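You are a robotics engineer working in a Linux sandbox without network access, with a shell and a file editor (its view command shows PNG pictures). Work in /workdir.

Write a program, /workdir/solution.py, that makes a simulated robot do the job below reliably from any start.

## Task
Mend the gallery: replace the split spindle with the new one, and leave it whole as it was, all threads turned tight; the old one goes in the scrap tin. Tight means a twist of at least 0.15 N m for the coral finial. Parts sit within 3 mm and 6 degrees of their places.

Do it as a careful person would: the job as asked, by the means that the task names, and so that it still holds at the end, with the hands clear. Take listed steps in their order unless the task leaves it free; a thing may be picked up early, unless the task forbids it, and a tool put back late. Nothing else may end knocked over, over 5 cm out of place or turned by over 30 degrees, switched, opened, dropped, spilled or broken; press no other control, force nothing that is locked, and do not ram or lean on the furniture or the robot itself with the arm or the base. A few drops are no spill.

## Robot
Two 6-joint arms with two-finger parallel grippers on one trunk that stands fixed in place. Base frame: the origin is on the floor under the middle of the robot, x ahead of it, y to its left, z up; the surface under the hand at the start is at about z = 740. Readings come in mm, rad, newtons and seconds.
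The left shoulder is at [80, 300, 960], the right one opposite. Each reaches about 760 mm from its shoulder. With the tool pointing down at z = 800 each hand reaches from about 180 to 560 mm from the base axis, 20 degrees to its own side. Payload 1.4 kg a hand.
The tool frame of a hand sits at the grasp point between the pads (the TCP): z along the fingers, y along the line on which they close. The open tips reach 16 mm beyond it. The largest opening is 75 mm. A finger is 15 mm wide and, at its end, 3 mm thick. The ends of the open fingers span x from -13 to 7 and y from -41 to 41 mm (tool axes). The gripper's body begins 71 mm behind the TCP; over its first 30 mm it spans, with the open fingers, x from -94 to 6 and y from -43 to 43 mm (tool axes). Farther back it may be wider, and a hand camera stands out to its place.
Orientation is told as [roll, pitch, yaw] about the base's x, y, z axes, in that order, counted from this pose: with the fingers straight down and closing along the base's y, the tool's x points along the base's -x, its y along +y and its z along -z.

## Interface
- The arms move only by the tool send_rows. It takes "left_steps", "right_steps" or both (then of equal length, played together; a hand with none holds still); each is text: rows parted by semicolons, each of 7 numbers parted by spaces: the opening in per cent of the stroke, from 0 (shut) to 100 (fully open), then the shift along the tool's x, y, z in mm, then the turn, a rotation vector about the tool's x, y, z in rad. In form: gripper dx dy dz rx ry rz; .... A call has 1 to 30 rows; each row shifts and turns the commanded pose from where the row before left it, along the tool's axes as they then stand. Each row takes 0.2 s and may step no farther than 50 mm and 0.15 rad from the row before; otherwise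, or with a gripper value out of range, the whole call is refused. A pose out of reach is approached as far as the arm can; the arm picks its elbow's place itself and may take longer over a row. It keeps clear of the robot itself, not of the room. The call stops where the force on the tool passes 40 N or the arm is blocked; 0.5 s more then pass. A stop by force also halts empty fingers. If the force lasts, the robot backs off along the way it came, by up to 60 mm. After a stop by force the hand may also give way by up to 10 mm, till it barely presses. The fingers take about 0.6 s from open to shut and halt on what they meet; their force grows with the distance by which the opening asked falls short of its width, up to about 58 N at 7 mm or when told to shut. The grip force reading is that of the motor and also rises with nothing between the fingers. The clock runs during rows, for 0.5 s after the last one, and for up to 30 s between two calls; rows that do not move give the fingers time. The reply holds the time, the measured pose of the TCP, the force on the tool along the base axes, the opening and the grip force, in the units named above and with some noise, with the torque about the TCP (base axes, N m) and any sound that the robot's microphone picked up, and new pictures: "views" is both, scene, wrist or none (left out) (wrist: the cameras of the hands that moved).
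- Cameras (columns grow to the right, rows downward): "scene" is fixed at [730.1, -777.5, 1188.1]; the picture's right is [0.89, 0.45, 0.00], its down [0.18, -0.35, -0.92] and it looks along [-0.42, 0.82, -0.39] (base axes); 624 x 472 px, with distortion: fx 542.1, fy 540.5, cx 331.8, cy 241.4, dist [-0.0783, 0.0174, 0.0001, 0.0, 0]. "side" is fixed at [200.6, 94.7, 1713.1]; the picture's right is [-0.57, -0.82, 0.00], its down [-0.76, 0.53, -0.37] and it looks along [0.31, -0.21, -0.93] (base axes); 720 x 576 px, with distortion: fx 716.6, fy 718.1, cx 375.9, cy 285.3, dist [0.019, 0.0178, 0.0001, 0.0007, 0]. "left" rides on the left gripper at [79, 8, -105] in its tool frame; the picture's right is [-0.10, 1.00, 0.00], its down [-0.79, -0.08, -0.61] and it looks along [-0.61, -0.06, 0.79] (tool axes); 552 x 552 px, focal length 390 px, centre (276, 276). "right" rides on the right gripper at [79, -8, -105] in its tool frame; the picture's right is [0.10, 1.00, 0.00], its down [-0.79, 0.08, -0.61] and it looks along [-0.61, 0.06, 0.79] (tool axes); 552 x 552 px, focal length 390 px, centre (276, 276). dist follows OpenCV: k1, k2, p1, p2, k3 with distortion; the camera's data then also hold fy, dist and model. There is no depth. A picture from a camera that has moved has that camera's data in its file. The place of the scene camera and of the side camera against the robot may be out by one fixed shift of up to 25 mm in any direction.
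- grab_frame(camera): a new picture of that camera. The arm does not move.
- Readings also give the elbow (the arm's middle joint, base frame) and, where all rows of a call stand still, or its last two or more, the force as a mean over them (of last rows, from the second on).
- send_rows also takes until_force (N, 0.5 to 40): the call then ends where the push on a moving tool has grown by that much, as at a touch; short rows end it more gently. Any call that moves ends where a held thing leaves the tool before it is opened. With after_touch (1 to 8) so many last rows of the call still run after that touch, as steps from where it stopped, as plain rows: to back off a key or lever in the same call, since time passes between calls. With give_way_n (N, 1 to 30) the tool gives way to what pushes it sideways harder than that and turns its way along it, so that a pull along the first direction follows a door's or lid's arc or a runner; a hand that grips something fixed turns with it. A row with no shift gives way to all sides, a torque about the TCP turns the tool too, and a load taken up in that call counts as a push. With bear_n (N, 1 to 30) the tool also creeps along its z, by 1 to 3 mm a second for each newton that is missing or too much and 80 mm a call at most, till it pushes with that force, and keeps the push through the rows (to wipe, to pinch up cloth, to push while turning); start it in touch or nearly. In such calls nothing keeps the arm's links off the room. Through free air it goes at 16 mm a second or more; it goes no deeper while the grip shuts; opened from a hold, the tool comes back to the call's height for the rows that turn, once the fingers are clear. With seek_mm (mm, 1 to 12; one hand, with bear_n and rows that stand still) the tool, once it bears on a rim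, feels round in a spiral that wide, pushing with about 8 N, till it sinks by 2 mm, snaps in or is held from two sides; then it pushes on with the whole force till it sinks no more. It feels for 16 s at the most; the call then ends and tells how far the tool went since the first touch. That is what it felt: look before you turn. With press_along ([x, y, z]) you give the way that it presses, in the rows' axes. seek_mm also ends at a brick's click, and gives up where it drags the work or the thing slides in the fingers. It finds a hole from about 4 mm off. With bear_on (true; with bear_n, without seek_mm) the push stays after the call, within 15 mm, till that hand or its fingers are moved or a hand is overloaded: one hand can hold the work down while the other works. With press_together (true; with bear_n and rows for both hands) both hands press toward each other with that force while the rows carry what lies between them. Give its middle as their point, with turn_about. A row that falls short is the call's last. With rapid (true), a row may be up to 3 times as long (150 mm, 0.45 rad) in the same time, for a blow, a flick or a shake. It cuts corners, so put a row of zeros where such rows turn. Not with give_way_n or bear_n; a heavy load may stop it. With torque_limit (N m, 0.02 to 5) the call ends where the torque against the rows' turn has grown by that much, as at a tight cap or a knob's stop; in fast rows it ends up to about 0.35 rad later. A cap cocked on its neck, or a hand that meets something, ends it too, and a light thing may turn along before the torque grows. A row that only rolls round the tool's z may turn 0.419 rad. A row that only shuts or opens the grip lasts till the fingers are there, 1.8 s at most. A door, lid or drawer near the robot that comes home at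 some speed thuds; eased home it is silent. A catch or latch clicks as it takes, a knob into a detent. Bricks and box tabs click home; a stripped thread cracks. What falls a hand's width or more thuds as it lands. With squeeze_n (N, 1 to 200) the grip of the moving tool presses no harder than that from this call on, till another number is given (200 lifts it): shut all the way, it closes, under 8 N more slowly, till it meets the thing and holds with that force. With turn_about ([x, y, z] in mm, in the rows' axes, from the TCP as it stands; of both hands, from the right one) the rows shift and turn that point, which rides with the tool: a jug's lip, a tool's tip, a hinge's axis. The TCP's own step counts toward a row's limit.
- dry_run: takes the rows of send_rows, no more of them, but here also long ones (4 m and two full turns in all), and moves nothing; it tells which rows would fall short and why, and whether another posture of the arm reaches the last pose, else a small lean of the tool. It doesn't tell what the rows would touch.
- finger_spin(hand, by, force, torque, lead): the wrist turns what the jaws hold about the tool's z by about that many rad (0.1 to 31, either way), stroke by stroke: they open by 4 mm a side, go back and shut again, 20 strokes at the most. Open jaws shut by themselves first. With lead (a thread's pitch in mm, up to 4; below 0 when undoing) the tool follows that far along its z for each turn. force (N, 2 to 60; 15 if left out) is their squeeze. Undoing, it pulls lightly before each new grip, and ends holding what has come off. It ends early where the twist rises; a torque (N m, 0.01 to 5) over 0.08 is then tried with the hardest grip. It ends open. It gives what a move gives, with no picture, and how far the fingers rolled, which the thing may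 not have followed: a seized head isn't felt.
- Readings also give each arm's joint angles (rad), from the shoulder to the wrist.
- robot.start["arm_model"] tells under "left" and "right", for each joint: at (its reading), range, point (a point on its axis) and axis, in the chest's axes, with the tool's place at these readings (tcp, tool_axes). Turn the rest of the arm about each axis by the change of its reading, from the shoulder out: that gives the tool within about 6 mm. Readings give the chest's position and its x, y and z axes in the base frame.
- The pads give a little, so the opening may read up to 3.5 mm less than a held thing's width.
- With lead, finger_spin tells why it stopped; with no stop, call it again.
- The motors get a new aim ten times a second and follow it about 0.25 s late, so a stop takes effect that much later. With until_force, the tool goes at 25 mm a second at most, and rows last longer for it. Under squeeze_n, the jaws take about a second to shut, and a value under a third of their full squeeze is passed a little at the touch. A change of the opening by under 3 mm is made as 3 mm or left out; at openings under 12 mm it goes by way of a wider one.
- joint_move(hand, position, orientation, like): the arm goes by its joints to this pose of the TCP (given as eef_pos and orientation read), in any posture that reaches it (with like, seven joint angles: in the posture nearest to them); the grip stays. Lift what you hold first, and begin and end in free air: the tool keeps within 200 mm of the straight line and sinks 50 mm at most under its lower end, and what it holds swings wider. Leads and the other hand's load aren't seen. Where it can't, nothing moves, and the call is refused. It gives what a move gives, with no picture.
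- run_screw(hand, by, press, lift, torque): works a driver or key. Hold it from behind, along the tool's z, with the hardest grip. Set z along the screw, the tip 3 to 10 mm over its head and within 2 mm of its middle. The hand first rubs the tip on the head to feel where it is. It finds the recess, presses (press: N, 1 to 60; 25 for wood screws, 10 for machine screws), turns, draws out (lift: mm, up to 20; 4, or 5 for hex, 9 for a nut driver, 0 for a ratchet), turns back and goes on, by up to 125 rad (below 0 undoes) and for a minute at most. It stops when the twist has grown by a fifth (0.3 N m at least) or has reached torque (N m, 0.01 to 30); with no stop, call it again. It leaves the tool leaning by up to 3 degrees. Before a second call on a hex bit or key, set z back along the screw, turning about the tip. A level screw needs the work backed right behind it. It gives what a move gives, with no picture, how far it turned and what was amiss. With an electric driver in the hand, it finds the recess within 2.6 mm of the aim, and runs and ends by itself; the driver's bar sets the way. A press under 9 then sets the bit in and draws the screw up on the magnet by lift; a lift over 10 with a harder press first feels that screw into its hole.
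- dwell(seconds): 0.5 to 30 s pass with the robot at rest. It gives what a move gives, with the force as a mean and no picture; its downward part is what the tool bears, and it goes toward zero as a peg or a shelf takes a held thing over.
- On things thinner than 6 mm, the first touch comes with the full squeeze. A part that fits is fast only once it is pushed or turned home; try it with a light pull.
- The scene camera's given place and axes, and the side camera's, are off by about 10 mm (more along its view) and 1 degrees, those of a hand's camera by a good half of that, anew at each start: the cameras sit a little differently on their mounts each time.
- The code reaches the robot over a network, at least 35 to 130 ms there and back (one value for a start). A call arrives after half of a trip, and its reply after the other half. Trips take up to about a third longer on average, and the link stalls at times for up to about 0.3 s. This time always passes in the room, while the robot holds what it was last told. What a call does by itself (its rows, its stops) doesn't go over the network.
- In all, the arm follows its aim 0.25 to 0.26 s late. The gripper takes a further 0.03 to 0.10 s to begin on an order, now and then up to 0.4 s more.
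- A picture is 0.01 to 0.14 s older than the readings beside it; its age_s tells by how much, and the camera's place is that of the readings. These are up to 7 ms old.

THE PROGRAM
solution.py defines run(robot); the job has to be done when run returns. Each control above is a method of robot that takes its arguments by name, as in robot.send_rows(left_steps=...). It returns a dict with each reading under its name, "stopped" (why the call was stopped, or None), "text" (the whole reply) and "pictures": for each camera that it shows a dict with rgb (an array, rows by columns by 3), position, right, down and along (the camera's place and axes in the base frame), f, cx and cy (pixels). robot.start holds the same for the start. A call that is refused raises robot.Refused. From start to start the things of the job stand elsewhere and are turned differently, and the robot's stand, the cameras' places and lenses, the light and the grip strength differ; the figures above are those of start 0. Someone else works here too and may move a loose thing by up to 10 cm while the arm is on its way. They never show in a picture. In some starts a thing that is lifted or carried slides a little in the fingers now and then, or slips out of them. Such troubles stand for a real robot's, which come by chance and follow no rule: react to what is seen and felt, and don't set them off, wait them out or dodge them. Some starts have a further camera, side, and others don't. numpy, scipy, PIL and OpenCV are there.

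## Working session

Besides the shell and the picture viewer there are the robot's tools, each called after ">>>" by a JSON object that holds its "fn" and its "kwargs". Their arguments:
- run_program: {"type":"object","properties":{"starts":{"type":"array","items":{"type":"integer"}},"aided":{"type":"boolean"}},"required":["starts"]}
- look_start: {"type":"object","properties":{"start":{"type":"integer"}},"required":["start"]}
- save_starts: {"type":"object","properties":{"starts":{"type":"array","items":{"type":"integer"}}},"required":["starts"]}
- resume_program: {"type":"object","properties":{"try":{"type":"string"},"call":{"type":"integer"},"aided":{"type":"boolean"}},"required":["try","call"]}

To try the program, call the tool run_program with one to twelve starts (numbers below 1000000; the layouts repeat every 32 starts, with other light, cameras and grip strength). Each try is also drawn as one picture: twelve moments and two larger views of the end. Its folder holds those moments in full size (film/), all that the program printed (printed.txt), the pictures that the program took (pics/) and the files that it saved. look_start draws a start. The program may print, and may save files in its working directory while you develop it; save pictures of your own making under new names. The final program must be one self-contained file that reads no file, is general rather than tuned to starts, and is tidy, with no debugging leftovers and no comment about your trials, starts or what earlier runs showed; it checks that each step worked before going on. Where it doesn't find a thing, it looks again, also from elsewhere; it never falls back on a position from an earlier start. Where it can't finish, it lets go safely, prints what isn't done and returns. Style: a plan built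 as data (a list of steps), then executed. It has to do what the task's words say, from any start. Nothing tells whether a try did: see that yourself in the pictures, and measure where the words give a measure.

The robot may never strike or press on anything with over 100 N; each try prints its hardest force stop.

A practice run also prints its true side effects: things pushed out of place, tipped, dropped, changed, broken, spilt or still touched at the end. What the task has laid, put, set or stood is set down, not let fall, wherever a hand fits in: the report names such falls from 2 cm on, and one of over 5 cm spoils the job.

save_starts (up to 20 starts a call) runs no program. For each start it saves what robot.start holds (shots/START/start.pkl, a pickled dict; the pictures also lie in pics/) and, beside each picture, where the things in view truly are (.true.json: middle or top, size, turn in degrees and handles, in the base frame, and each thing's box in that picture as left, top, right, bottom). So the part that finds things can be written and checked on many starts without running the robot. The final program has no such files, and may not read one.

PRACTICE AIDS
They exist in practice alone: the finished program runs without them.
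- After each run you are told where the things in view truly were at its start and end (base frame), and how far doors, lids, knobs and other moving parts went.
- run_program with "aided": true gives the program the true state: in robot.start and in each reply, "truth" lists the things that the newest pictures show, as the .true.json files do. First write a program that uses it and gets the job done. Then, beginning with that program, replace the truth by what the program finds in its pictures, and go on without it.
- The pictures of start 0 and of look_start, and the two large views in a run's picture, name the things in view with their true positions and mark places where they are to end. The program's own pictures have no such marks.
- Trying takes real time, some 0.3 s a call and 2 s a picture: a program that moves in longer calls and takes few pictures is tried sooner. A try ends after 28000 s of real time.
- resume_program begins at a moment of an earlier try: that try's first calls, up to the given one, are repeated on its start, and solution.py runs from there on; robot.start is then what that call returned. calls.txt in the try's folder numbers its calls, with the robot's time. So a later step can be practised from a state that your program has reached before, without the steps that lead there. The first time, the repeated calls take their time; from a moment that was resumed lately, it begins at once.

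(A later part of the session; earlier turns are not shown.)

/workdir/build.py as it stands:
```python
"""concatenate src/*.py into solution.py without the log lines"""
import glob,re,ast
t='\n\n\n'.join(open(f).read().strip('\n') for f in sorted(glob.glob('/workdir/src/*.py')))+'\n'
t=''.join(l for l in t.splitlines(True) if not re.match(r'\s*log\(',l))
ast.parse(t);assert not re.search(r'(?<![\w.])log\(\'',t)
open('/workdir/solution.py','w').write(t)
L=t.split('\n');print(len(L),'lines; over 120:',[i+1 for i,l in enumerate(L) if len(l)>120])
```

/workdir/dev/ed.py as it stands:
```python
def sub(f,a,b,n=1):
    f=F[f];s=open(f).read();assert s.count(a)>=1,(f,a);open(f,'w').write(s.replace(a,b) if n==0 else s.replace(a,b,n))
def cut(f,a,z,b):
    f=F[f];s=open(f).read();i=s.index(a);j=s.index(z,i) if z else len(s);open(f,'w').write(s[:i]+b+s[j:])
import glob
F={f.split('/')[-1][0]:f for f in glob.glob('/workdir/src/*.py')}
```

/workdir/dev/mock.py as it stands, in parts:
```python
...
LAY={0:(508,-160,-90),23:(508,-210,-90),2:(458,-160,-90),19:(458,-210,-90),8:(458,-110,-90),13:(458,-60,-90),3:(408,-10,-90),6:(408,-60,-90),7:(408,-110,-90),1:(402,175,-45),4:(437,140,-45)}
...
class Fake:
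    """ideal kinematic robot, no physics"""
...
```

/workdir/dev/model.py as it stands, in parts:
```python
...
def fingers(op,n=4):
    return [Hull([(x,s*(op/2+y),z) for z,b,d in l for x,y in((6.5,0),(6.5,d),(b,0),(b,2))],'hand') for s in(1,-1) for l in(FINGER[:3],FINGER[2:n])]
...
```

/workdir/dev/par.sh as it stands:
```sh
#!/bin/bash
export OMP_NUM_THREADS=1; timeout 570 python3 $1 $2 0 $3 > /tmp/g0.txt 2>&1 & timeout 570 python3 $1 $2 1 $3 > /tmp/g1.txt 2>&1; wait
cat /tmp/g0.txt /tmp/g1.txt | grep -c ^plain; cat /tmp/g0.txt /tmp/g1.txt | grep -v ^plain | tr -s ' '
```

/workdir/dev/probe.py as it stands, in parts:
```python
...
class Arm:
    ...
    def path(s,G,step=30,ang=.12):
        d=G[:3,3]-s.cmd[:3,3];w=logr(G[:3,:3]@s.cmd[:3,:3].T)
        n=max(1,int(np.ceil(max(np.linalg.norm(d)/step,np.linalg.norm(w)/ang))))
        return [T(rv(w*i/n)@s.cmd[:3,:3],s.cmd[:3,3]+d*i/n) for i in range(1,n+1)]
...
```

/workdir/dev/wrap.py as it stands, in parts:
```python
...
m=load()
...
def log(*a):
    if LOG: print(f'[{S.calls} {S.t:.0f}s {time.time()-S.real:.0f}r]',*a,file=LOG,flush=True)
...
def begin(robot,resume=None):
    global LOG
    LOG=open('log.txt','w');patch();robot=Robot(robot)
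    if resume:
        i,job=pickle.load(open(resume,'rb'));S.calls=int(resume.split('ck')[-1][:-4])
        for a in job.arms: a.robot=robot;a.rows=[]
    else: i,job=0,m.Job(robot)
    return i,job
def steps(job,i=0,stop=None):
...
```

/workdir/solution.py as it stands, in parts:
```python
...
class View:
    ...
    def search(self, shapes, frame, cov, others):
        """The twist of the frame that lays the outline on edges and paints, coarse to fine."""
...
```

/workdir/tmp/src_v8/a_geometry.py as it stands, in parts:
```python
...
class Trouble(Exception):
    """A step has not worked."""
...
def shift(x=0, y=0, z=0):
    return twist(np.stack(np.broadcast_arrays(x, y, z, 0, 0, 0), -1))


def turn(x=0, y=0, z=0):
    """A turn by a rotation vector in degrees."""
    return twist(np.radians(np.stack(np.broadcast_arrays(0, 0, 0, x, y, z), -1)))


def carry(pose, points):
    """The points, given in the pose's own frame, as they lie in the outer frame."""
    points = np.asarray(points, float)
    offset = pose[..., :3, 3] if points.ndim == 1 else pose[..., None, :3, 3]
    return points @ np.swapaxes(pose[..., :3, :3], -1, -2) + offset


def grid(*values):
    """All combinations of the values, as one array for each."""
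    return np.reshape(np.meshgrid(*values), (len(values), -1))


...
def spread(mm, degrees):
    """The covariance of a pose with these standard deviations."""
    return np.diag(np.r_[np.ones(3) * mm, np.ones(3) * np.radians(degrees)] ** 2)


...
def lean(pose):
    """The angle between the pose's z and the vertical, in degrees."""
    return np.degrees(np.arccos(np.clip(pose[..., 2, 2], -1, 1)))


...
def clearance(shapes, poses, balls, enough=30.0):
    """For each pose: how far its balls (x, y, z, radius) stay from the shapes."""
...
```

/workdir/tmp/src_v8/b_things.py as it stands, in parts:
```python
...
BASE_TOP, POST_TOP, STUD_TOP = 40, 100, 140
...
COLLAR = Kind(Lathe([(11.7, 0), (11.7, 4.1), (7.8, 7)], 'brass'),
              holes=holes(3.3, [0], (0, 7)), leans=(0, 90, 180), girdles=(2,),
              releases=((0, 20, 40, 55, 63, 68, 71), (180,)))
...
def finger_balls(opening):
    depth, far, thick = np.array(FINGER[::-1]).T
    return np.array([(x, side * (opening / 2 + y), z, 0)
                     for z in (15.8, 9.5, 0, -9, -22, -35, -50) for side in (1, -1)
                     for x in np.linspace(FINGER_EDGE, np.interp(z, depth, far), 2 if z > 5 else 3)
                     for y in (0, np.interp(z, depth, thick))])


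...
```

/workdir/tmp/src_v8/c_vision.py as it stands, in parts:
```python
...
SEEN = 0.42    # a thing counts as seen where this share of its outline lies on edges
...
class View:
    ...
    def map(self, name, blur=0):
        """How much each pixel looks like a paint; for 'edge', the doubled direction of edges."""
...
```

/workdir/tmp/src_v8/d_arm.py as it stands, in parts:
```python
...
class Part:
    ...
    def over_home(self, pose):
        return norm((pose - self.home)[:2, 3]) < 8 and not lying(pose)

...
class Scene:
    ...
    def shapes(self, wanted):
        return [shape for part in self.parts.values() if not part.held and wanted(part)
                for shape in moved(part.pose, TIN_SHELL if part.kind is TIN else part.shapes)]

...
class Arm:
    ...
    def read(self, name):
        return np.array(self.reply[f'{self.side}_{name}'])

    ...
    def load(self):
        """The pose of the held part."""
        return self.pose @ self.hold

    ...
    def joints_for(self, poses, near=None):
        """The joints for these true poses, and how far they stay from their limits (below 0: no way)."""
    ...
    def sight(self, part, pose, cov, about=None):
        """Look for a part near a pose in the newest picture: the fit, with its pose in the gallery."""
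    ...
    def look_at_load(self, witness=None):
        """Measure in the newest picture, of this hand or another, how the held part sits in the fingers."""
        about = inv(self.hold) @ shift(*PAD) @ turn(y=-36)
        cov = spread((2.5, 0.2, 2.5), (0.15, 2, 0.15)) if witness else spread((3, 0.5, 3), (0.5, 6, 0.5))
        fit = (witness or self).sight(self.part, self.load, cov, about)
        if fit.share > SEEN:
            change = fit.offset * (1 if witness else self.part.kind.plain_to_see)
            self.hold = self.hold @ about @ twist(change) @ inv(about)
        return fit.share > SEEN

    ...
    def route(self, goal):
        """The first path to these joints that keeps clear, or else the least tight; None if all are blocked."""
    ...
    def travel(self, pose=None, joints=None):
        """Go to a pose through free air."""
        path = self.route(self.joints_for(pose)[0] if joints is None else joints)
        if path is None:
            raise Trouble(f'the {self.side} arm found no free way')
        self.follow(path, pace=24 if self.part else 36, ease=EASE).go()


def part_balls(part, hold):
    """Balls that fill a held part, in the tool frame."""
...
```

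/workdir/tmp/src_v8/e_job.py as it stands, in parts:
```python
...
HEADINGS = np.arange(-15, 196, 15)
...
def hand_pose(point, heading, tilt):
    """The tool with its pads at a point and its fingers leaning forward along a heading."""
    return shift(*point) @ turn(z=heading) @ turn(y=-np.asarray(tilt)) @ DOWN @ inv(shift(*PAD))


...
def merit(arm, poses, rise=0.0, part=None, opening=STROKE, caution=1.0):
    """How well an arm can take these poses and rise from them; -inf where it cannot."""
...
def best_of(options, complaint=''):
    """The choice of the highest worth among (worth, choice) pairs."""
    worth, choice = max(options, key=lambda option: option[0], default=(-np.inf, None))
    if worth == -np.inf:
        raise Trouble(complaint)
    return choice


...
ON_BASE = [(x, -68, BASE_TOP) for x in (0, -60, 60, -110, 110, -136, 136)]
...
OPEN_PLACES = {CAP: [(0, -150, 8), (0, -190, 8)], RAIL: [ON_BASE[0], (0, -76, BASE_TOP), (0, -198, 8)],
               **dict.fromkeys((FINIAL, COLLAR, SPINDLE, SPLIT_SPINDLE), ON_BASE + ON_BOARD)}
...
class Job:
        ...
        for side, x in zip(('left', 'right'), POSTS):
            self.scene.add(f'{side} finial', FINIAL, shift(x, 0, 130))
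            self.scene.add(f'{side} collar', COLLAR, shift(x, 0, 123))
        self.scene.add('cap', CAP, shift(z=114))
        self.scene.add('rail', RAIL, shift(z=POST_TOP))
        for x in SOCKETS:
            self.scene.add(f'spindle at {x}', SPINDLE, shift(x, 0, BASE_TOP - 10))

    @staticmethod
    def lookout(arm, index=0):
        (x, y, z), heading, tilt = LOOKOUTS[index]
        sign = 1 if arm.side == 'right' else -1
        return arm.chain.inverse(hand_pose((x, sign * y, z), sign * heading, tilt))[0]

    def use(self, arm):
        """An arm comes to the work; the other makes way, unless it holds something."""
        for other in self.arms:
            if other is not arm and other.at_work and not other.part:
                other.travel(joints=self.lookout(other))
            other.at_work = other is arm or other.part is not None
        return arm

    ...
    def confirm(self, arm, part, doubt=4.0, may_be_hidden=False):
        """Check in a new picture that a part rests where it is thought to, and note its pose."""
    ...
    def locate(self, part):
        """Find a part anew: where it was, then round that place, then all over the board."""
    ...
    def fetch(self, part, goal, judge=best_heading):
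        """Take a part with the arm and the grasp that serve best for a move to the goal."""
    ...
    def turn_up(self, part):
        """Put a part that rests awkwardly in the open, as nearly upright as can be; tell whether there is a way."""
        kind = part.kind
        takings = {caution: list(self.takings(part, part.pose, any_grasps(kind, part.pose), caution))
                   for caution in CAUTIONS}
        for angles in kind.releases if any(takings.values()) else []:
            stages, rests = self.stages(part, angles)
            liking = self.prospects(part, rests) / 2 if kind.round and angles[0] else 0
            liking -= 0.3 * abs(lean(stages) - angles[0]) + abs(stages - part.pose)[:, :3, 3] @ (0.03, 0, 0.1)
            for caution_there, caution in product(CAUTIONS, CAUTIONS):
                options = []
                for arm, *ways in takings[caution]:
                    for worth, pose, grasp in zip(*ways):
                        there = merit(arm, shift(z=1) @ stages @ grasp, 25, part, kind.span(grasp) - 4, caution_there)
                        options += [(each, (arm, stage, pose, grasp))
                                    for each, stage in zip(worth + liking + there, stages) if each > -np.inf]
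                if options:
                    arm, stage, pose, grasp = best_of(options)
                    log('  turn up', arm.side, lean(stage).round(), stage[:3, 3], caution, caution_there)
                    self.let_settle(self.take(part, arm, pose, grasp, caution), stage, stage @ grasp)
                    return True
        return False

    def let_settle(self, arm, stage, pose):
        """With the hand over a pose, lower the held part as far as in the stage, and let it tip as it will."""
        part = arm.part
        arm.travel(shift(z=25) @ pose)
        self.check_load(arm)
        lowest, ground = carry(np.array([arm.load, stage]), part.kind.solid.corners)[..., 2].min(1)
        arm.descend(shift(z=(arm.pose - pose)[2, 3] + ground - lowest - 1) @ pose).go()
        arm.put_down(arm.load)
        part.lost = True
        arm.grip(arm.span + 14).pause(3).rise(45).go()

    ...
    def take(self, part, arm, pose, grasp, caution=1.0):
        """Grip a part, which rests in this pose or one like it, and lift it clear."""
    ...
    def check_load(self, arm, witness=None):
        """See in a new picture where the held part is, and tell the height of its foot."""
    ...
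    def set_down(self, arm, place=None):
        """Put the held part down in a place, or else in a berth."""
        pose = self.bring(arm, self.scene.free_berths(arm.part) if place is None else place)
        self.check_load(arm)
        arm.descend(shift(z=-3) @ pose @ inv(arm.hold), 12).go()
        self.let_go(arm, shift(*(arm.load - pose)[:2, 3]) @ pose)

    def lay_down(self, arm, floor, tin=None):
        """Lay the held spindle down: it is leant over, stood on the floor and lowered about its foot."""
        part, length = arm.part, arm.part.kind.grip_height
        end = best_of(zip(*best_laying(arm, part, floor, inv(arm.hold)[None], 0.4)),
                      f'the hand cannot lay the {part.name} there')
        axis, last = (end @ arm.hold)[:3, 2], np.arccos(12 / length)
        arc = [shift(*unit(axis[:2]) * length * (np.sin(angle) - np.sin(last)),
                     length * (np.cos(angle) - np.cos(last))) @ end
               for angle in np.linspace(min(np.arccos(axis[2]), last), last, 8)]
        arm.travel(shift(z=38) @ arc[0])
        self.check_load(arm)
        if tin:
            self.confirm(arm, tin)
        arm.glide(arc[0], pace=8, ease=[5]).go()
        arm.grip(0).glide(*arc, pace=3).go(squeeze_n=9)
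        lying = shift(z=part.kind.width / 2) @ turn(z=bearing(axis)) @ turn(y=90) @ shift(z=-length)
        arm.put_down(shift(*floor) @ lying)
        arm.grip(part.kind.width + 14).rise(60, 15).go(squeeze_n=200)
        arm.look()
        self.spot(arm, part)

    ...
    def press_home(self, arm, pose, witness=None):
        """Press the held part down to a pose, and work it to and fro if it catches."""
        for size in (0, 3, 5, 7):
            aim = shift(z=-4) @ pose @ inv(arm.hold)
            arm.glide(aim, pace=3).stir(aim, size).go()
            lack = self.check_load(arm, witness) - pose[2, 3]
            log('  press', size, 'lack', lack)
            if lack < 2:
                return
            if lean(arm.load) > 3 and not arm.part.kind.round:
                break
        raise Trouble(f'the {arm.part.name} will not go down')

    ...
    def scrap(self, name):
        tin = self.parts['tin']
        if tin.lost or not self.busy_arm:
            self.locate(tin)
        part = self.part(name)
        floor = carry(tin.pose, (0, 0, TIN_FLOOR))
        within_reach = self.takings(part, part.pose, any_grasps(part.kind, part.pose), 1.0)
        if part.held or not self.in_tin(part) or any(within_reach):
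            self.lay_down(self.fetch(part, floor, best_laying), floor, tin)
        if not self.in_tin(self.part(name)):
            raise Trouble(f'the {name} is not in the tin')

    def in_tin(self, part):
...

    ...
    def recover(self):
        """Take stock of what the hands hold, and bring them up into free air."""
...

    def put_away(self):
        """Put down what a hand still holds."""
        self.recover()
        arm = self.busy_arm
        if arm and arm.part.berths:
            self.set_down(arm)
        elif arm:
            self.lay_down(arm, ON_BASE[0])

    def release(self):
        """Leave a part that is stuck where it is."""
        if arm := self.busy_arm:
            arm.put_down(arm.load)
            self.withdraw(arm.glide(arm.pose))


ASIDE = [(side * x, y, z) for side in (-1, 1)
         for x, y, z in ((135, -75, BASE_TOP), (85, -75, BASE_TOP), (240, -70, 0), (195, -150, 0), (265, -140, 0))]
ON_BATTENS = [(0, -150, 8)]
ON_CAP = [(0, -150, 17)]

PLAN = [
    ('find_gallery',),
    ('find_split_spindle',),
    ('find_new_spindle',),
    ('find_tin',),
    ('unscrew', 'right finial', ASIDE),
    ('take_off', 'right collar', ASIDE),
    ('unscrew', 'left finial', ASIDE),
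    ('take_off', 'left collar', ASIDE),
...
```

```bash
cd /workdir/dev; cat > /tmp/e1.py <<'E'
from ed import *
sub('d','''        fit = (witness or self).sight(self.part, self.load, cov, about)
        if fit.share > SEEN:
''','''        fit = (witness or self).sight(self.part, self.load, cov, about)
        on_stud = self.part.over_home(self.load) and self.foot < STUD_TOP - 2
        if fit.share > SEEN and not (on_stud and self.part.kind is COLLAR):    # brass on oak has no clear outline
''')
sub('e','''                    self.let_settle(self.take(part, arm, pose, grasp, caution), stage, stage @ grasp)
''','''                    self.take(part, arm, pose, grasp, caution).travel(shift(z=25) @ stage @ grasp)
                    self.check_load(arm)
                    self.let_settle(arm, stage, stage @ grasp)
''')
sub('e','''    def let_settle(self, arm, stage, pose):
''','''    @staticmethod
    def let_settle(arm, stage, pose):
''')
sub('e','''        part = arm.part
        arm.travel(shift(z=25) @ pose)
        self.check_load(arm)
        lowest, ground''','''        part = arm.part
        lowest, ground''')
sub('e','''        if tin:
            self.confirm(arm, tin)
''','''        if tin:
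            fit = arm.sight(tin, tin.pose, spread((6, 6, 1), 1))
            if fit.share < 0.5 or norm((fit.pose - tin.pose)[:2, 3]) > 15:
                tin.lost = True
                raise Trouble('the tin is not where it should be')
''')
sub('e',"            if lack < 2:\n","            if lack < (4 if arm.part.kind is COLLAR else 2):    # a collar slides the rest of the way\n")
sub('e','''        tin = self.parts['tin']
        if tin.lost or not self.busy_arm:
            self.locate(tin)
''','''        """Lay a spindle in the tin. If it has yet to be fetched, the tin's place is checked again on arrival."""
        tin, to_fetch = self.parts['tin'], not self.busy_arm
        if tin.lost or to_fetch:
            self.locate(tin)
''')
sub('e','''            self.lay_down(self.fetch(part, floor, best_laying), floor, tin)
        if not self.in_tin(self.part(name)):
''','''            self.lay_down(self.fetch(part, floor, best_laying), floor, tin if to_fetch else None)
            self.locate(tin)
        if not self.in_tin(self.part(name)):
''')
cut('e','    def put_away(self):','    def release(self):','''    def put_away(self):
        """Put down what a hand still holds: in the usual way, or else as it comes."""
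        self.recover()
        arm = self.busy_arm
        try:
            if arm and arm.part.berths:
                self.set_down(arm)
            elif arm:
                self.lay_down(arm, ON_BASE[0])
        except Trouble:
            self.recover()
            if arm.part:
                self.unload(arm)

    def unload(self, arm):
        """Lower the held part to the ground in the open, however it sits in the fingers."""
        part, kind = arm.part, arm.part.kind
        hands = hand_pose((0, 0, 0), *grid(HEADINGS, range(-20, 51, 5)))
        loads, skin = hands @ arm.hold, np.vstack([carry(arm.hold, kind.solid.corners), finger_balls(arm.span)[:, :3]])
        (x, y, z), lowest = carry(loads, kind.middle).T, carry(hands, skin)[..., 2].min(1)
        poses = shift(*np.transpose(OPEN_PLACES[kind]))[:, None] @ shift(-x, -y, -lowest) @ hands
        room = clearance(self.scene.shapes(lambda other: True), poses, part_balls(part, arm.hold), 15)
        worth = merit(arm, poses, 25, part, arm.span + 8, 0.4) + 3 * room
        worth -= z - lowest + 0.2 * kind.stands_alone * lean(loads) + 200 * kind.long * abs(loads[:, 1, 0])
        pose = best_of(zip(worth.flat, poses.reshape(-1, 4, 4)), f'there is no place for the {part.name}')
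        self.use(arm).travel(shift(z=25) @ pose)
        self.let_settle(arm, pose @ arm.hold, pose)

''')
E
PYTHONPATH=. python3 /tmp/e1.py; cd ..; sed -n '/def put_away/,/^ASIDE/p' src/e_job.py | tail -16; for f in runs/02[1-9]_*/log.txt runs/030*/log.txt; do awk -v r=${f:5:3} '/=====/{s=$6} /TROUBLE/{sub(/.*TROUBLE /,"");sub(/ \[.*/,"");gsub(/left |right |row [0-9]+/,"");print s": "substr($0,1,60)" @"r}' $f; done | grep -v induced | sort | uniq -c | awk '{$1=$1};1' | column -c 200; cat dev/mock.py
```

```text
        poses = shift(*np.transpose(OPEN_PLACES[kind]))[:, None] @ shift(-x, -y, -lowest) @ hands
        room = clearance(self.scene.shapes(lambda other: True), poses, part_balls(part, arm.hold), 15)
        worth = merit(arm, poses, 25, part, arm.span + 8, 0.4) + 3 * room
        worth -= z - lowest + 0.2 * kind.stands_alone * lean(loads) + 200 * kind.long * abs(loads[:, 1, 0])
        pose = best_of(zip(worth.flat, poses.reshape(-1, 4, 4)), f'there is no place for the {part.name}')
        self.use(arm).travel(shift(z=25) @ pose)
        self.let_settle(arm, pose @ arm.hold, pose)

    def release(self):
        """Leave a part that is stuck where it is."""
        if arm := self.busy_arm:
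            arm.put_down(arm.load)
            self.withdraw(arm.glide(arm.pose))


ASIDE = [(side * x, y, z) for side in (-1, 1)
import sys;sys.path.insert(0,'/workdir/dev')
from wrap import *
LAY={0:(508,-160,-90),23:(508,-210,-90),2:(458,-160,-90),19:(458,-210,-90),8:(458,-110,-90),13:(458,-60,-90),3:(408,-10,-90),6:(408,-60,-90),7:(408,-110,-90),1:(402,175,-45),4:(437,140,-45)}
def mk(s):
    j=m.Job(types.SimpleNamespace(start=pickle.load(open(f'/workdir/shots/{s}/start.pkl','rb'))))
    x,y,h=LAY[s]
    for a in j.arms: a.base=m.inv(m.shift(x,y,752)@m.turn(z=h))
    return j
import wrap
class Fake:
    """ideal kinematic robot, no physics"""
    Refused=ValueError
    def __init__(s,st):
        s.start=st;s.r={k:v for k,v in st.items() if k!='pictures'};s.ch={h:m.Chain(st,h) for h in('left','right')}
        s.P={h:m.twist(np.r_[st[h+'_eef_pos'],m.Rotation.from_euler('xyz',st[h+'_orientation']).as_rotvec()])@m.DOWN for h in s.ch}
    def send_rows(s,rapid=False,**k):
        s.r=dict(s.r);s.r['text']=''
        for h in s.ch:
            if h+'_steps' in k:
                R=np.array([r.split() for r in k[h+'_steps'].split(';')],float);f=3 if rapid else 1
                assert len(R)<=30 and m.norm(R[:,1:4],axis=1).max()<=50*f and m.norm(R[:,4:],axis=1).max()<=.15*f and 0<=R[:,0].min() and R[:,0].max()<=100,R
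                Ps=[]
                for r in R: s.P[h]=s.P[h]@m.twist(r[1:]);Ps.append(s.P[h])
                miss=s.ch[h].inverse(np.array(Ps))[1].max()
                if miss>1: print('   REACH',round(miss),[x.name for x in traceback.extract_stack()[-7:-3]])
                s.r['time']+=.6+.2*len(R);s.r[h+'_eef_pos']=s.P[h][:3,3];s.r[h+'_orientation']=m.Rotation.from_matrix((s.P[h]@m.DOWN)[:3,:3]).as_euler('xyz');s.r[h+'_opening']=R[-1,0]*.75+5*(R[-1,0]<30);s.r[h+'_gripper_force']=20
        for h in s.ch: s.r[h+'_ft_torque']=[0,0,.3]
        return s.r
    def dwell(s,seconds): return s.r
    def grab_frame(s,camera): return dict(pictures=s.start['pictures'],text='',stopped=None)bash: column: command not found
```

```bash
cd /workdir/dev; cat > /tmp/e1.py <<'E'
from ed import *
sub('d',"    # brass on oak has no clear outline","    # the stud holds a collar level")
E
PYTHONPATH=. python3 /tmp/e1.py; cat > t29.py <<'E'
"""unload() offline: at each put_on/screw_on/scrap/set_down, with the hold pitched"""
import sys,copy
ids=eval(sys.argv[1]);sys.argv[1:]=['[]','0']
exec(open('t15.py').read())
m.log=lambda *a:None
class Stop(Exception): pass
for s in ids:
    out=[];x,y,h=LAY[s];m.Job.guess_gallery=lambda self,e,v:m.shift(x,y,752)@m.turn(z=h)
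    r=Fake(pickle.load(open(f'/workdir/shots/{s}/start.pkl','rb')));j=m.Job(r);res=[]
    enter=m.Job.enter
    def e(job,arm,*a):
        hold=arm.hold;row=[]
        for ang in((0,-8,8) if arm.part.kind.long else(0,-20,20,-60,60)):
            A=m.shift(*(m.PAD if arm.part.kind.grip_height else m.FINGERTIP));arm.hold=A@m.turn(y=ang)@m.inv(A)@hold
            def tr(p):
                L=m.shift(z=-25)@p@arm.hold;c=m.carry(L,arm.part.kind.middle)
                row.append('%.0f,%.0f,%.0f/%.0f%s'%(*c,m.lean(L),'' if arm.route(arm.joints_for(p)[0]) is not None else ' NOROUTE'));raise Stop
            arm.travel=tr
            try: job.unload(arm)
            except Stop: pass
            except m.Trouble as t: row.append('NONE')
            del arm.travel
        arm.hold=hold;print(s,arm.part.name,*row);return enter(job,arm,*a)
    m.Job.enter=e
    for a,*dd in m.PLAN: getattr(j,a)(*dd)
    m.Job.enter=enter
E
export OMP_NUM_THREADS=1; ./par.sh t29.py "[23,3,1,4]"; cd ..; for f in runs/02[1-9]_*/log.txt runs/030*/log.txt; do awk -v r=${f:5:3} '/=====/{s=$6} /TROUBLE/{sub(/.*TROUBLE /,"");sub(/ \[.*/,"");gsub(/left |right |row [0-9]+/,"");print s": "substr($0,1,50)" @"r}' $f; done | grep -v "induced\|@02[2-4]" | sort | uniq -c | awk '{$1=$1};1'
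```

```text
0
23 new spindle -260,-110,34/35 -136,-68,65/55 -0,-68,66/55 -136,-68,53/80 -200,-185,13/80
23 rail -0,-198,15/0 -0,-198,21/2 -0,-76,52/2
23 cap 0,-150,16/0 -0,-190,18/2 0,-150,18/2
23 left collar -260,-110,4/0 -210,-130,4/0 -136,-68,44/0 190,-140,6/10 -260,-110,11/45
23 left finial -260,-110,17/0 -210,-130,17/0 -260,-110,18/5 190,-140,19/15 -260,-110,18/45
23 right collar -210,-130,4/0 -200,-185,4/0 -260,-110,5/0 190,-140,8/25 -136,-68,48/25
23 right finial -260,-110,17/0 -200,-185,17/0 -136,-68,57/0 190,-140,19/20 -260,-110,19/35
3 new spindle -136,-68,74/35 -136,-68,65/55 136,-68,71/45 -110,-68,53/80 0,-68,50/85
3 rail 0,-76,87/15 0,-198,50/13 0,-76,81/13
3 cap 0,-150,17/0 -0,-150,17/2 0,-150,20/3
3 left collar -260,-110,4/5 -260,-110,5/0 -0,-68,46/10 -260,-110,10/40 136,-68,47/20
3 left finial -260,-110,18/14 -260,-110,17/1 -0,-68,57/1 -260,-110,19/31 136,-68,59/19
3 right collar 190,-140,4/5 190,-140,5/5 -210,-130,5/5 190,-140,10/35 -110,-68,46/15
3 right finial 0,-68,57/1 190,-140,18/9 -60,-68,57/1 190,-140,19/31 -110,-68,59/29
1 new spindle 136,-68,60/65 0,-68,77/25 0,-68,50/85 0,-68,60/65 0,-68,53/80
1 rail 0,-198,27/5 -0,-198,19/2 0,-198,35/8
1 cap -0,-150,16/0 0,-150,17/2 0,-150,19/2
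1 left collar -0,-68,49/30 -136,-68,45/0 0,-68,46/10 60,-68,52/90 110,-68,47/10
1 left finial 0,-68,59/20 110,-68,53/70 -0,-68,57/0 0,-68,53/85 136,-68,58/10
1 right collar 60,-68,44/1 0,-68,47/16 110,-68,45/4 -60,-68,45/6 136,-68,51/44
1 right finial 190,-140,17/0 190,-140,19/15 136,-68,57/0 190,-140,16/55 190,-140,18/45
4 new spindle 60,-68,60/65 60,-68,77/25 60,-68,50/85 60,-68,60/65 60,-68,53/80
4 rail 0,-198,16/0 -0,-198,19/2 0,-198,22/3
4 cap -0,-150,17/0 -0,-150,17/2 0,-150,19/2
4 left collar 0,-68,49/30 -60,-68,51/45 -0,-68,46/10 -60,-68,52/85 60,-68,47/10
4 left finial 0,-68,58/10 0,-68,58/45 0,-68,57/0 0,-68,52/80 60,-68,59/20
4 right collar -0,-68,44/0 -0,-68,46/10 60,-68,45/10 -110,-68,44/0 110,-68,51/50
4 right finial 190,-140,17/0 -0,-68,57/0 110,-68,58/10 190,-140,16/55 190,-140,16/55
23 new spindle -260,-110,34/35 -136,-68,65/55 -0,-68,66/55 -136,-68,53/80 -200,-185,13/80
23 rail -0,-198,15/0 -0,-198,21/2 -0,-76,52/2
23 cap 0,-150,16/0 -0,-190,18/2 0,-150,18/2
23 left collar -260,-110,4/0 -210,-130,4/0 -136,-68,44/0 190,-140,6/10 -260,-110,11/45
23 left finial -260,-110,17/0 -210,-130,17/0 -260,-110,18/5 190,-140,19/15 -260,-110,18/45
23 right collar -210,-130,4/0 -200,-185,4/0 -260,-110,5/0 190,-140,8/25 -136,-68,48/25
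23 right finial -260,-110,17/0 -200,-185,17/0 -136,-68,57/0 190,-140,19/20 -260,-110,19/35
3 new spindle -136,-68,74/35 -136,-68,65/55 136,-68,71/45 -110,-68,53/80 0,-68,50/85
3 rail 0,-76,87/15 0,-198,50/13 0,-76,81/13
3 cap 0,-150,17/0 -0,-150,17/2 0,-150,20/3
3 left collar -260,-110,4/5 -260,-110,5/0 -0,-68,46/10 -260,-110,10/40 136,-68,47/20
3 left finial -260,-110,18/14 -260,-110,17/1 -0,-68,57/1 -260,-110,19/31 136,-68,59/19
3 right collar 190,-140,4/5 190,-140,5/5 -210,-130,5/5 190,-140,10/35 -110,-68,46/15
3 right finial 0,-68,57/1 190,-140,18/9 -60,-68,57/1 190,-140,19/31 -110,-68,59/29
1 new spindle 136,-68,60/65 0,-68,77/25 0,-68,50/85 0,-68,60/65 0,-68,53/80
1 rail 0,-198,27/5 -0,-198,19/2 0,-198,35/8
1 cap -0,-150,16/0 0,-150,17/2 0,-150,19/2
1 left collar -0,-68,49/30 -136,-68,45/0 0,-68,46/10 60,-68,52/90 110,-68,47/10
1 left finial 0,-68,59/20 110,-68,53/70 -0,-68,57/0 0,-68,53/85 136,-68,58/10
1 right collar 60,-68,44/1 0,-68,47/16 110,-68,45/4 -60,-68,45/6 136,-68,51/44
1 right finial 190,-140,17/0 190,-140,19/15 136,-68,57/0 190,-140,16/55 190,-140,18/45
4 new spindle 60,-68,60/65 60,-68,77/25 60,-68,50/85 60,-68,60/65 60,-68,53/80
4 rail 0,-198,16/0 -0,-198,19/2 0,-198,22/3
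4 cap -0,-150,17/0 -0,-150,17/2 0,-150,19/2
4 left collar 0,-68,49/30 -60,-68,51/45 -0,-68,46/10 -60,-68,52/85 60,-68,47/10
4 left finial 0,-68,58/10 0,-68,58/45 0,-68,57/0 0,-68,52/80 60,-68,59/20
4 right collar -0,-68,44/0 -0,-68,46/10 60,-68,45/10 -110,-68,44/0 110,-68,51/50
4 right finial 190,-140,17/0 -0,-68,57/0 110,-68,58/10 190,-140,16/55 190,-140,16/55
5 find_tin: the arm found no free way @021
1 put_on: no hand can move the collar @025
4 put_on: no hand can move the new spindle @021
2 put_on: stopped in (hand): the held thing the tool; the c @021
1 put_on: stopped in (hand): the held thing the tool; the c @028
9 put_on: the cap is stuck @029
4 put_on: the collar is not where it should be @021
4 put_on: the collar is not where it should be @025
4 put_on: the collar will not go down @021
1 put_on: the hand cannot put the cap there @029
1 put_on: the rail is not where it should be @028
1 put_on: the rail will not go in @025
2 screw_on: the finial is not where it should be @025
1 screw_on: the finial is not where it should be @027
5 take_off: no hand can move the cap @025
1 take_off: stopped in (hand): the held thing the tool; the c @021
1 take_off: stopped in (hand): the held thing the tool; the c @025
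1 take_off: stopped in (hand): the held thing the tool; the c @027
2 take_off: stopped in (hand): the held thing the tool; the c @030
4 take_off: the arm found no free way @021
4 take_off: the cap is not where it should be @025
4 take_off: the fingers do not get round the cap @025
1 unscrew: stopped in (hand): the held thing the tool; the c @025
1 unscrew: stopped in (hand): the held thing the tool; the c @027
```

```bash
cd /workdir; cat > dev/unl.py <<'E'
import sys
sys.path.insert(0,'/workdir/dev')
from wrap import *
import re
@guard
def run(robot):
    i,job=begin(robot)
    n=int(re.search(r'start(\d+)',os.getcwd()).group(1))
    todo={385:['right collar','cap'],387:['right collar','left finial'],401:['new spindle'],256:['left collar','rail'],258:['left collar','right finial'],262:[]}[n]
    bring,unload,lay=m.Job.bring,m.Job.unload,m.Job.lay_down
    def b(s,arm,pose):
        if arm.part.name in todo and not s.parts['split spindle'].seated: raise m.Trouble('induced cannot')
        return bring(s,arm,pose)
    def l(s,arm,*a):
        if arm.part.name in todo: raise m.Trouble('induced cannot')
        return lay(s,arm,*a)
    def u(s,arm):
        log('UNLOAD',arm.part.name)
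        if arm.part.name in todo: todo.remove(arm.part.name)
        return unload(s,arm)
    m.Job.bring,m.Job.unload,m.Job.lay_down=b,u,l
    m.print=lambda *a: 'induced' in str(a) or print(*a)
    steps(job,i)
E
cd dev; OMP_NUM_THREADS=1 python3 t15.py "[23,1]" 0; cd ..; cp dev/unl.py solution.py
```

```text
23 (508, -210, -90) sim 912 pics 194 cpu 34
1 (402, 175, -45) sim 901 pics 198 cpu 26
```

>>> {"fn": "run_program", "kwargs": {"starts": [385,387,401,256,258,262], "aided": true}}

```text
start 385: the program ran to its end; ended at 1242 s after 533 calls; force stops 0; side effects: none; picture: runs/034_start385/film.png
truly, at the start (base frame, mm): spindle middle [338.0, 239.0, 822.0], turned -45.0 degrees; spindle middle [575.0, -26.0, 796.0], turned -45.0 degrees; spindle middle [402.0, 175.0, 822.0], turned -45.0 degrees; spindle middle [433.0, 144.0, 822.0], turned -45.0 degrees; spindle middle [465.0, 112.0, 822.0], turned -45.0 degrees; gallery rail middle [402.0, 175.0, 859.0], turned -45.0 degrees; oak capping strip middle [402.0, 175.0, 870.0], turned -45.0 degrees; brass collar middle [303.0, 274.0, 878.0], turned -45.0 degrees; brass collar middle [501.0, 76.0, 878.0], turned -45.0 degrees; coral finial middle [303.0, 274.0, 899.0], turned -45.0 degrees; coral finial middle [501.0, 76.0, 899.0], turned -45.0 degrees; split spindle middle [370.0, 207.0, 822.0], turned -45.0 degrees; scrap tray top [204.0, 402.0, 756.0], turned -45.0 degrees; gallery leaflet middle [545.0, 358.0, 873.0], turned -47.0 degrees; dresser gallery middle [377.0, 151.0, 822.0], turned -45.0 degrees; repair work board middle [356.0, 129.0, 753.0], turned -45.0 degrees
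truly, at the end (base frame, mm): spindle middle [339.0, 240.0, 822.0], turned -45.0 degrees; spindle middle [371.0, 208.0, 822.0], turned -31.0 degrees; spindle middle [402.0, 176.0, 822.0], turned -45.0 degrees; spindle middle [434.0, 144.0, 822.0], turned -45.0 degrees; spindle middle [465.0, 112.0, 822.0], turned -45.0 degrees; gallery rail middle [402.0, 176.0, 859.0], turned -45.0 degrees; oak capping strip middle [401.0, 176.0, 870.0], turned -45.0 degrees; brass collar middle [303.0, 275.0, 878.0], turned -36.0 degrees; brass collar middle [502.0, 77.0, 878.0], turned -47.0 degrees; coral finial middle [303.0, 275.0, 899.0], turned -90.0 degrees; coral finial middle [501.0, 77.0, 899.0], turned -67.0 degrees; split spindle middle [205.0, 397.0, 763.0], turned -106.0 degrees; scrap tray top [204.0, 402.0, 756.0], turned -45.0 degrees; scrap tin middle [204.0, 402.0, 764.0], turned -45.0 degrees; gallery leaflet middle [545.0, 358.0, 873.0], turned -47.0 degrees; dresser gallery middle [377.0, 151.0, 822.0], turned -45.0 degrees

start 387: the program ran to its end; ended at 1171 s after 514 calls; force stops 0; side effects: none; picture: runs/034_start387/film.png
truly, at the start (base frame, mm): spindle middle [408.0, 80.0, 822.0], turned -90.0 degrees; spindle middle [388.0, -275.0, 796.0], turned -90.0 degrees; spindle middle [408.0, -10.0, 822.0], turned -90.0 degrees; spindle middle [408.0, -55.0, 822.0], turned -90.0 degrees; spindle middle [408.0, -100.0, 822.0], turned -90.0 degrees; gallery rail middle [408.0, -10.0, 859.0], turned -90.0 degrees; oak capping strip middle [408.0, -10.0, 870.0], turned -90.0 degrees; brass collar middle [408.0, 130.0, 878.0], turned -90.0 degrees; brass collar middle [408.0, -150.0, 878.0], turned -90.0 degrees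; coral finial middle [408.0, 130.0, 899.0], turned -90.0 degrees; coral finial middle [408.0, -150.0, 899.0], turned -90.0 degrees; split spindle middle [408.0, 35.0, 822.0], turned -90.0 degrees; scrap tray top [428.0, 290.0, 756.0], turned -90.0 degrees; scrap tin middle [428.0, 290.0, 764.0], turned -90.0 degrees; paint-spattered t-shirt middle [675.0, 364.0, 780.0], its own corners (two of the hem, then the upper outer ends) [[557.0, 373.0, 742.0], [686.0, 383.0, 741.0], [573.0, 258.0, 741.0], [602.0, 433.0, 741.0]], the middle of its top edge [808.0, 338.0, 746.0], 13% lying open; repair work board middle [343.0, -10.0, 753.0], turned -90.0 degrees
truly, at the end (base frame, mm): spindle middle [409.0, 80.0, 822.0], turned -90.0 degrees; spindle middle [410.0, 34.0, 822.0], turned -60.0 degrees; spindle middle [409.0, -10.0, 822.0], turned -91.0 degrees; spindle middle [409.0, -55.0, 822.0], turned -90.0 degrees; spindle middle [408.0, -100.0, 822.0], turned -90.0 degrees; gallery rail middle [409.0, -11.0, 859.0], turned -90.0 degrees; oak capping strip middle [408.0, -11.0, 870.0], turned -90.0 degrees; brass collar middle [409.0, 130.0, 878.0], turned -91.0 degrees; brass collar middle [408.0, -151.0, 878.0], turned -94.0 degrees; coral finial middle [410.0, 130.0, 899.0], turned -88.0 degrees; coral finial middle [408.0, -150.0, 899.0], turned -137.0 degrees; split spindle middle [433.0, 286.0, 764.0], turned -151.0 degrees; scrap tray top [428.0, 290.0, 756.0], turned -90.0 degrees; scrap tin middle [428.0, 290.0, 764.0], turned -90.0 degrees

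start 401: the program ran to its end; ended at 1521 s after 675 calls; force stops 0; side effects: none; picture: runs/034_start401/film.png
truly, at the start (base frame, mm): spindle middle [508.0, -70.0, 822.0], turned -90.0 degrees; spindle middle [488.0, -425.0, 796.0], turned -90.0 degrees; spindle middle [508.0, -160.0, 822.0], turned -90.0 degrees; spindle middle [508.0, -205.0, 822.0], turned -90.0 degrees; spindle middle [508.0, -250.0, 822.0], turned -90.0 degrees; gallery rail middle [508.0, -160.0, 859.0], turned -90.0 degrees; oak capping strip middle [508.0, -160.0, 870.0], turned -90.0 degrees; brass collar middle [508.0, -20.0, 878.0], turned -90.0 degrees; brass collar middle [508.0, -300.0, 878.0], turned -90.0 degrees; coral finial middle [508.0, -20.0, 899.0], turned -90.0 degrees; coral finial middle [508.0, -300.0, 899.0], turned -90.0 degrees; split spindle middle [508.0, -115.0, 822.0], turned -90.0 degrees; scrap tray top [528.0, 140.0, 756.0], turned -90.0 degrees; repair work board middle [443.0, -160.0, 753.0], turned -90.0 degrees; dresser gallery middle [473.0, -160.0, 822.0], turned -90.0 degrees; scrap tin middle [528.0, 140.0, 764.0], turned -90.0 degrees
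truly, at the end (base frame, mm): spindle middle [508.0, -70.0, 822.0], turned -90.0 degrees; spindle middle [508.0, -114.0, 822.0], turned 73.0 degrees; spindle middle [508.0, -160.0, 822.0], turned -90.0 degrees; spindle middle [507.0, -205.0, 822.0], turned -90.0 degrees; spindle middle [507.0, -250.0, 822.0], turned -90.0 degrees; gallery rail middle [507.0, -160.0, 859.0], turned -90.0 degrees; oak capping strip middle [507.0, -160.0, 870.0], turned -90.0 degrees; brass collar middle [508.0, -19.0, 878.0], turned -91.0 degrees; brass collar middle [507.0, -300.0, 878.0], turned -91.0 degrees; coral finial middle [508.0, -20.0, 899.0], turned -85.0 degrees; coral finial middle [508.0, -300.0, 899.0], turned 103.0 degrees; split spindle middle [538.0, 147.0, 764.0], turned -45.0 degrees; scrap tray top [528.0, 140.0, 756.0], turned -90.0 degrees; repair work board middle [443.0, -160.0, 753.0], turned -90.0 degrees; dresser gallery middle [473.0, -160.0, 822.0], turned -90.0 degrees
put on left collar: the left collar is not where it should be

start 256: the program ran to its end; ended at 1334 s after 596 calls; force stops 0; side effects: none; picture: runs/034_start256/film.png
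truly, at the start (base frame, mm): spindle middle [508.0, -70.0, 822.0], turned -90.0 degrees; spindle middle [488.0, -425.0, 796.0], turned -90.0 degrees; spindle middle [508.0, -160.0, 822.0], turned -90.0 degrees; spindle middle [508.0, -205.0, 822.0], turned -90.0 degrees; spindle middle [508.0, -250.0, 822.0], turned -90.0 degrees; gallery rail middle [508.0, -160.0, 859.0], turned -90.0 degrees; oak capping strip middle [508.0, -160.0, 870.0], turned -90.0 degrees; brass collar middle [508.0, -20.0, 878.0], turned -90.0 degrees; brass collar middle [508.0, -300.0, 878.0], turned -90.0 degrees; coral finial middle [508.0, -20.0, 899.0], turned -90.0 degrees; coral finial middle [508.0, -300.0, 899.0], turned -90.0 degrees; split spindle middle [508.0, -115.0, 822.0], turned -90.0 degrees; scrap tray top [528.0, 140.0, 756.0], turned -90.0 degrees; repair work board middle [443.0, -160.0, 753.0], turned -90.0 degrees; dresser gallery middle [473.0, -160.0, 822.0], turned -90.0 degrees; scrap tin middle [528.0, 140.0, 764.0], turned -90.0 degrees
truly, at the end (base frame, mm): spindle middle [508.0, -70.0, 822.0], turned -90.0 degrees; spindle middle [508.0, -115.0, 822.0], turned -60.0 degrees; spindle middle [508.0, -160.0, 822.0], turned -90.0 degrees; spindle middle [508.0, -205.0, 822.0], turned -90.0 degrees; spindle middle [508.0, -250.0, 822.0], turned -90.0 degrees; gallery rail middle [508.0, -161.0, 859.0], turned -90.0 degrees; oak capping strip middle [507.0, -160.0, 870.0], turned -90.0 degrees; brass collar middle [509.0, -20.0, 878.0], turned -76.0 degrees; brass collar middle [509.0, -300.0, 878.0], turned -97.0 degrees; coral finial middle [509.0, -20.0, 899.0], turned 165.0 degrees; coral finial middle [508.0, -300.0, 899.0], turned 119.0 degrees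; split spindle middle [532.0, 139.0, 764.0], turned 0.0 degrees; scrap tray top [528.0, 140.0, 756.0], turned -90.0 degrees; repair work board middle [443.0, -160.0, 753.0], turned -90.0 degrees; dresser gallery middle [473.0, -160.0, 822.0], turned -90.0 degrees

start 258: the program ran to its end; ended at 1281 s after 574 calls; force stops 0; side effects: none; picture: runs/034_start258/film.png
truly, at the start (base frame, mm): spindle middle [458.0, -70.0, 822.0], turned -90.0 degrees; spindle middle [438.0, -425.0, 796.0], turned -90.0 degrees; spindle middle [458.0, -160.0, 822.0], turned -90.0 degrees; spindle middle [458.0, -205.0, 822.0], turned -90.0 degrees; spindle middle [458.0, -250.0, 822.0], turned -90.0 degrees; gallery rail middle [458.0, -160.0, 859.0], turned -90.0 degrees; oak capping strip middle [458.0, -160.0, 870.0], turned -90.0 degrees; brass collar middle [458.0, -20.0, 878.0], turned -90.0 degrees; brass collar middle [458.0, -300.0, 878.0], turned -90.0 degrees; coral finial middle [458.0, -20.0, 899.0], turned -90.0 degrees; coral finial middle [458.0, -300.0, 899.0], turned -90.0 degrees; split spindle middle [458.0, -115.0, 822.0], turned -90.0 degrees; scrap tray top [478.0, 140.0, 756.0], turned -90.0 degrees; dresser gallery middle [423.0, -160.0, 822.0], turned -90.0 degrees; repair work board middle [393.0, -160.0, 753.0], turned -90.0 degrees; scrap tin middle [478.0, 140.0, 764.0], turned -90.0 degrees
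truly, at the end (base frame, mm): spindle middle [457.0, -69.0, 822.0], turned -90.0 degrees; spindle middle [457.0, -115.0, 822.0], turned -45.0 degrees; spindle middle [457.0, -159.0, 822.0], turned -90.0 degrees; spindle middle [457.0, -204.0, 822.0], turned -90.0 degrees; spindle middle [458.0, -249.0, 822.0], turned -90.0 degrees; gallery rail middle [457.0, -160.0, 859.0], turned -90.0 degrees; oak capping strip middle [457.0, -160.0, 870.0], turned -90.0 degrees; brass collar middle [457.0, -20.0, 878.0], turned -100.0 degrees; brass collar middle [457.0, -299.0, 878.0], turned -74.0 degrees; coral finial middle [457.0, -19.0, 899.0], turned -95.0 degrees; coral finial middle [458.0, -299.0, 899.0], turned -115.0 degrees; split spindle middle [484.0, 148.0, 764.0], turned -45.0 degrees; scrap tray top [478.0, 140.0, 756.0], turned -90.0 degrees; repair work board middle [393.0, -160.0, 753.0], turned -90.0 degrees; dresser gallery middle [423.0, -159.0, 822.0], turned -90.0 degrees; scrap tin middle [478.0, 140.0, 764.0], turned -90.0 degrees
take off rail: stopped in row 7 (right hand): the held thing left the tool; the commanded pose is now the measured one

start 262: the program ran to its end; ended at 1070 s after 479 calls; force stops 0; side effects: none; picture: runs/034_start262/film.png
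truly, at the start (base frame, mm): spindle middle [408.0, 30.0, 822.0], turned -90.0 degrees; spindle middle [388.0, -325.0, 796.0], turned -90.0 degrees; spindle middle [408.0, -60.0, 822.0], turned -90.0 degrees; spindle middle [408.0, -105.0, 822.0], turned -90.0 degrees; spindle middle [408.0, -150.0, 822.0], turned -90.0 degrees; gallery rail middle [408.0, -60.0, 859.0], turned -90.0 degrees; oak capping strip middle [408.0, -60.0, 870.0], turned -90.0 degrees; brass collar middle [408.0, 80.0, 878.0], turned -90.0 degrees; brass collar middle [408.0, -200.0, 878.0], turned -90.0 degrees; coral finial middle [408.0, 80.0, 899.0], turned -90.0 degrees; coral finial middle [408.0, -200.0, 899.0], turned -90.0 degrees; split spindle middle [408.0, -15.0, 822.0], turned -90.0 degrees; scrap tray top [428.0, 240.0, 756.0], turned -90.0 degrees; scrap tin middle [428.0, 240.0, 764.0], turned -90.0 degrees; dresser gallery middle [373.0, -60.0, 822.0], turned -90.0 degrees; repair work board middle [343.0, -60.0, 753.0], turned -90.0 degrees
truly, at the end (base frame, mm): spindle middle [409.0, 30.0, 822.0], turned -90.0 degrees; spindle middle [409.0, -16.0, 822.0], turned -68.0 degrees; spindle middle [409.0, -60.0, 822.0], turned -90.0 degrees; spindle middle [408.0, -105.0, 822.0], turned -91.0 degrees; spindle middle [408.0, -150.0, 822.0], turned -90.0 degrees; gallery rail middle [408.0, -60.0, 859.0], turned -90.0 degrees; oak capping strip middle [409.0, -61.0, 870.0], turned -90.0 degrees; brass collar middle [409.0, 80.0, 878.0], turned -128.0 degrees; brass collar middle [408.0, -201.0, 878.0], turned -91.0 degrees; coral finial middle [410.0, 80.0, 899.0], turned -132.0 degrees; coral finial middle [408.0, -200.0, 899.0], turned 153.0 degrees; split spindle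 middle [430.0, 240.0, 764.0], turned -15.0 degrees; scrap tray top [428.0, 240.0, 756.0], turned -90.0 degrees; scrap tin middle [428.0, 240.0, 764.0], turned -90.0 degrees; repair work board middle [343.0, -60.0, 753.0], turned -90.0 degrees; dresser gallery middle [374.0, -60.0, 822.0], turned -90.0 degrees
put on left collar: the left collar is not where it should be
```

```bash
cd /workdir; python3 build.py; grep -c UNLOAD runs/034*/log.txt; python3 - <<'E'
import glob,re,numpy as np,collections
D=collections.defaultdict(list)
for f in glob.glob('runs/034_*/log.txt')+glob.glob('runs/027_*/log.txt')+glob.glob('runs/030_*/log.txt'):
    share=None;step='';dabs=0
    for l in open(f):
        b=l.split('r]',1)[-1].strip()
        if '=====' in l:
            if dabs and '030' not in f: D['dabs '+step].append(dabs)
            dabs=0;g=re.search(r"\['([a-z ]+)'",b);step=re.sub('left |right ','',g.group(1)) if g else ''
        if b.startswith('fit v'): share=float(re.search(r'share (\S+)',b).group(1));n=int(re.search(r' n (\d+)',b).group(1));last=b
        g=re.match(r'(confirm|load) ([a-z ]+) \[',b)
        if g and n: D[g.group(1)+' '+re.sub('left |right ','',g.group(2))].append(share)
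        if b.startswith('height'): D['finial on stud'].append(share)
        if b.startswith('witness'): D['witness'].append(share)
        if b.startswith('dab'): dabs+=1
        if b.startswith('press'):
            D['lack '+step+' size'+b.split()[1]].append(float(b.split()[-1]))
            if step=='collar' and '034' in f: D['collar pitch at press'].append(float(re.search(r'off \[([^\]]*)\]',last).group(1).split()[4]))
        if '034' in f and b.startswith('fit v') and 'steel' in b and prev.startswith('load split'): D['tin share'].append(share);D['tin shift'].append(np.hypot(*map(float,re.search(r'off \[([^\]]*)\]',b).group(1).split()[:2])))
        prev=b
np.set_printoptions(precision=2,suppress=True,linewidth=200)
for k in sorted(D): a=np.sort(D[k]);print(f'{k:26}',len(a),'low',a[:4],'med %.2f'%np.median(a),'high',a[-4:])
E
```

```text
1971 lines; over 120: []
runs/034_start256/log.txt:2
runs/034_start258/log.txt:2
runs/034_start262/log.txt:0
runs/034_start385/log.txt:2
runs/034_start387/log.txt:2
runs/034_start401/log.txt:1
collar pitch at press      12 low [-2.54 -0.49 -0.31 -0.15] med 1.35 high [ 1.77  2.15  4.96 16.56]
confirm cap                114 low [0.51 0.54 0.55 0.56] med 0.85 high [0.98 0.98 0.99 0.99]
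confirm collar             229 low [0.   0.01 0.62 0.64] med 0.85 high [0.98 0.98 0.99 0.99]
confirm finial             177 low [0.2  0.67 0.76 0.78] med 0.95 high [0.99 0.99 0.99 0.99]
confirm new spindle        67 low [0.83 0.86 0.86 0.87] med 0.94 high [0.97 0.97 0.98 0.98]
confirm rail               117 low [0.68 0.74 0.76 0.76] med 0.96 high [0.99 0.99 0.99 0.99]
confirm split spindle      46 low [0.81 0.82 0.82 0.82] med 0.88 high [0.93 0.94 0.97 0.98]
confirm tin                8 low [0.59 0.67 0.78 0.79] med 0.80 high [0.8  0.81 0.84 0.89]
dabs cap                   11 low [1 1 1 1] med 1.00 high [2 4 5 7]
dabs collar                22 low [1 1 1 1] med 2.00 high [3 3 3 6]
dabs finial                22 low [1 1 1 1] med 2.00 high [2 2 4 6]
dabs new spindle           11 low [1 1 1 2] med 2.00 high [2 3 3 4]
dabs rail                  11 low [1 1 1 1] med 1.00 high [2 4 5 5]
finial on stud             840 low [0.83 0.84 0.84 0.84] med 0.96 high [0.99 0.99 0.99 0.99]
lack cap size0             14 low [-0.23 -0.15  0.02  0.03] med 0.41 high [0.52 0.59 0.65 0.66]
lack collar size0          22 low [-1.33 -0.81 -0.65 -0.17] med 0.27 high [0.81 0.83 0.92 0.99]
lack new spindle size0     14 low [-0.88 -0.63 -0.55 -0.54] med -0.35 high [-0.07 -0.03  0.1   0.45]
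lack rail size0            14 low [-0.2  -0.1  -0.08 -0.05] med 0.07 high [0.17 0.21 0.26 0.51]
load cap                   195 low [0.75 0.79 0.83 0.85] med 0.94 high [0.98 0.98 0.98 0.99]
load collar                185 low [0.67 0.69 0.69 0.7 ] med 0.90 high [0.96 0.97 0.98 0.99]
load finial                145 low [0.78 0.81 0.84 0.84] med 0.94 high [0.99 0.99 0.99 0.99]
load new spindle           83 low [0.82 0.86 0.86 0.86] med 0.94 high [0.98 0.98 0.98 0.99]
load rail                  163 low [0.8  0.81 0.82 0.82] med 0.94 high [0.98 0.98 0.98 0.99]
load split spindle         28 low [0.87 0.88 0.88 0.88] med 0.92 high [0.95 0.95 0.97 0.98]
tin share                  6 low [0.69 0.75 0.79 0.87] med 0.83 high [0.79 0.87 0.88 0.91]
tin shift                  6 low [2.11 2.6  3.76 4.24] med 4.00 high [3.76 4.24 4.3  5.15]
witness                    272 low [0.79 0.8  0.8  0.81] med 0.89 high [0.96 0.96 0.96 0.97]
```

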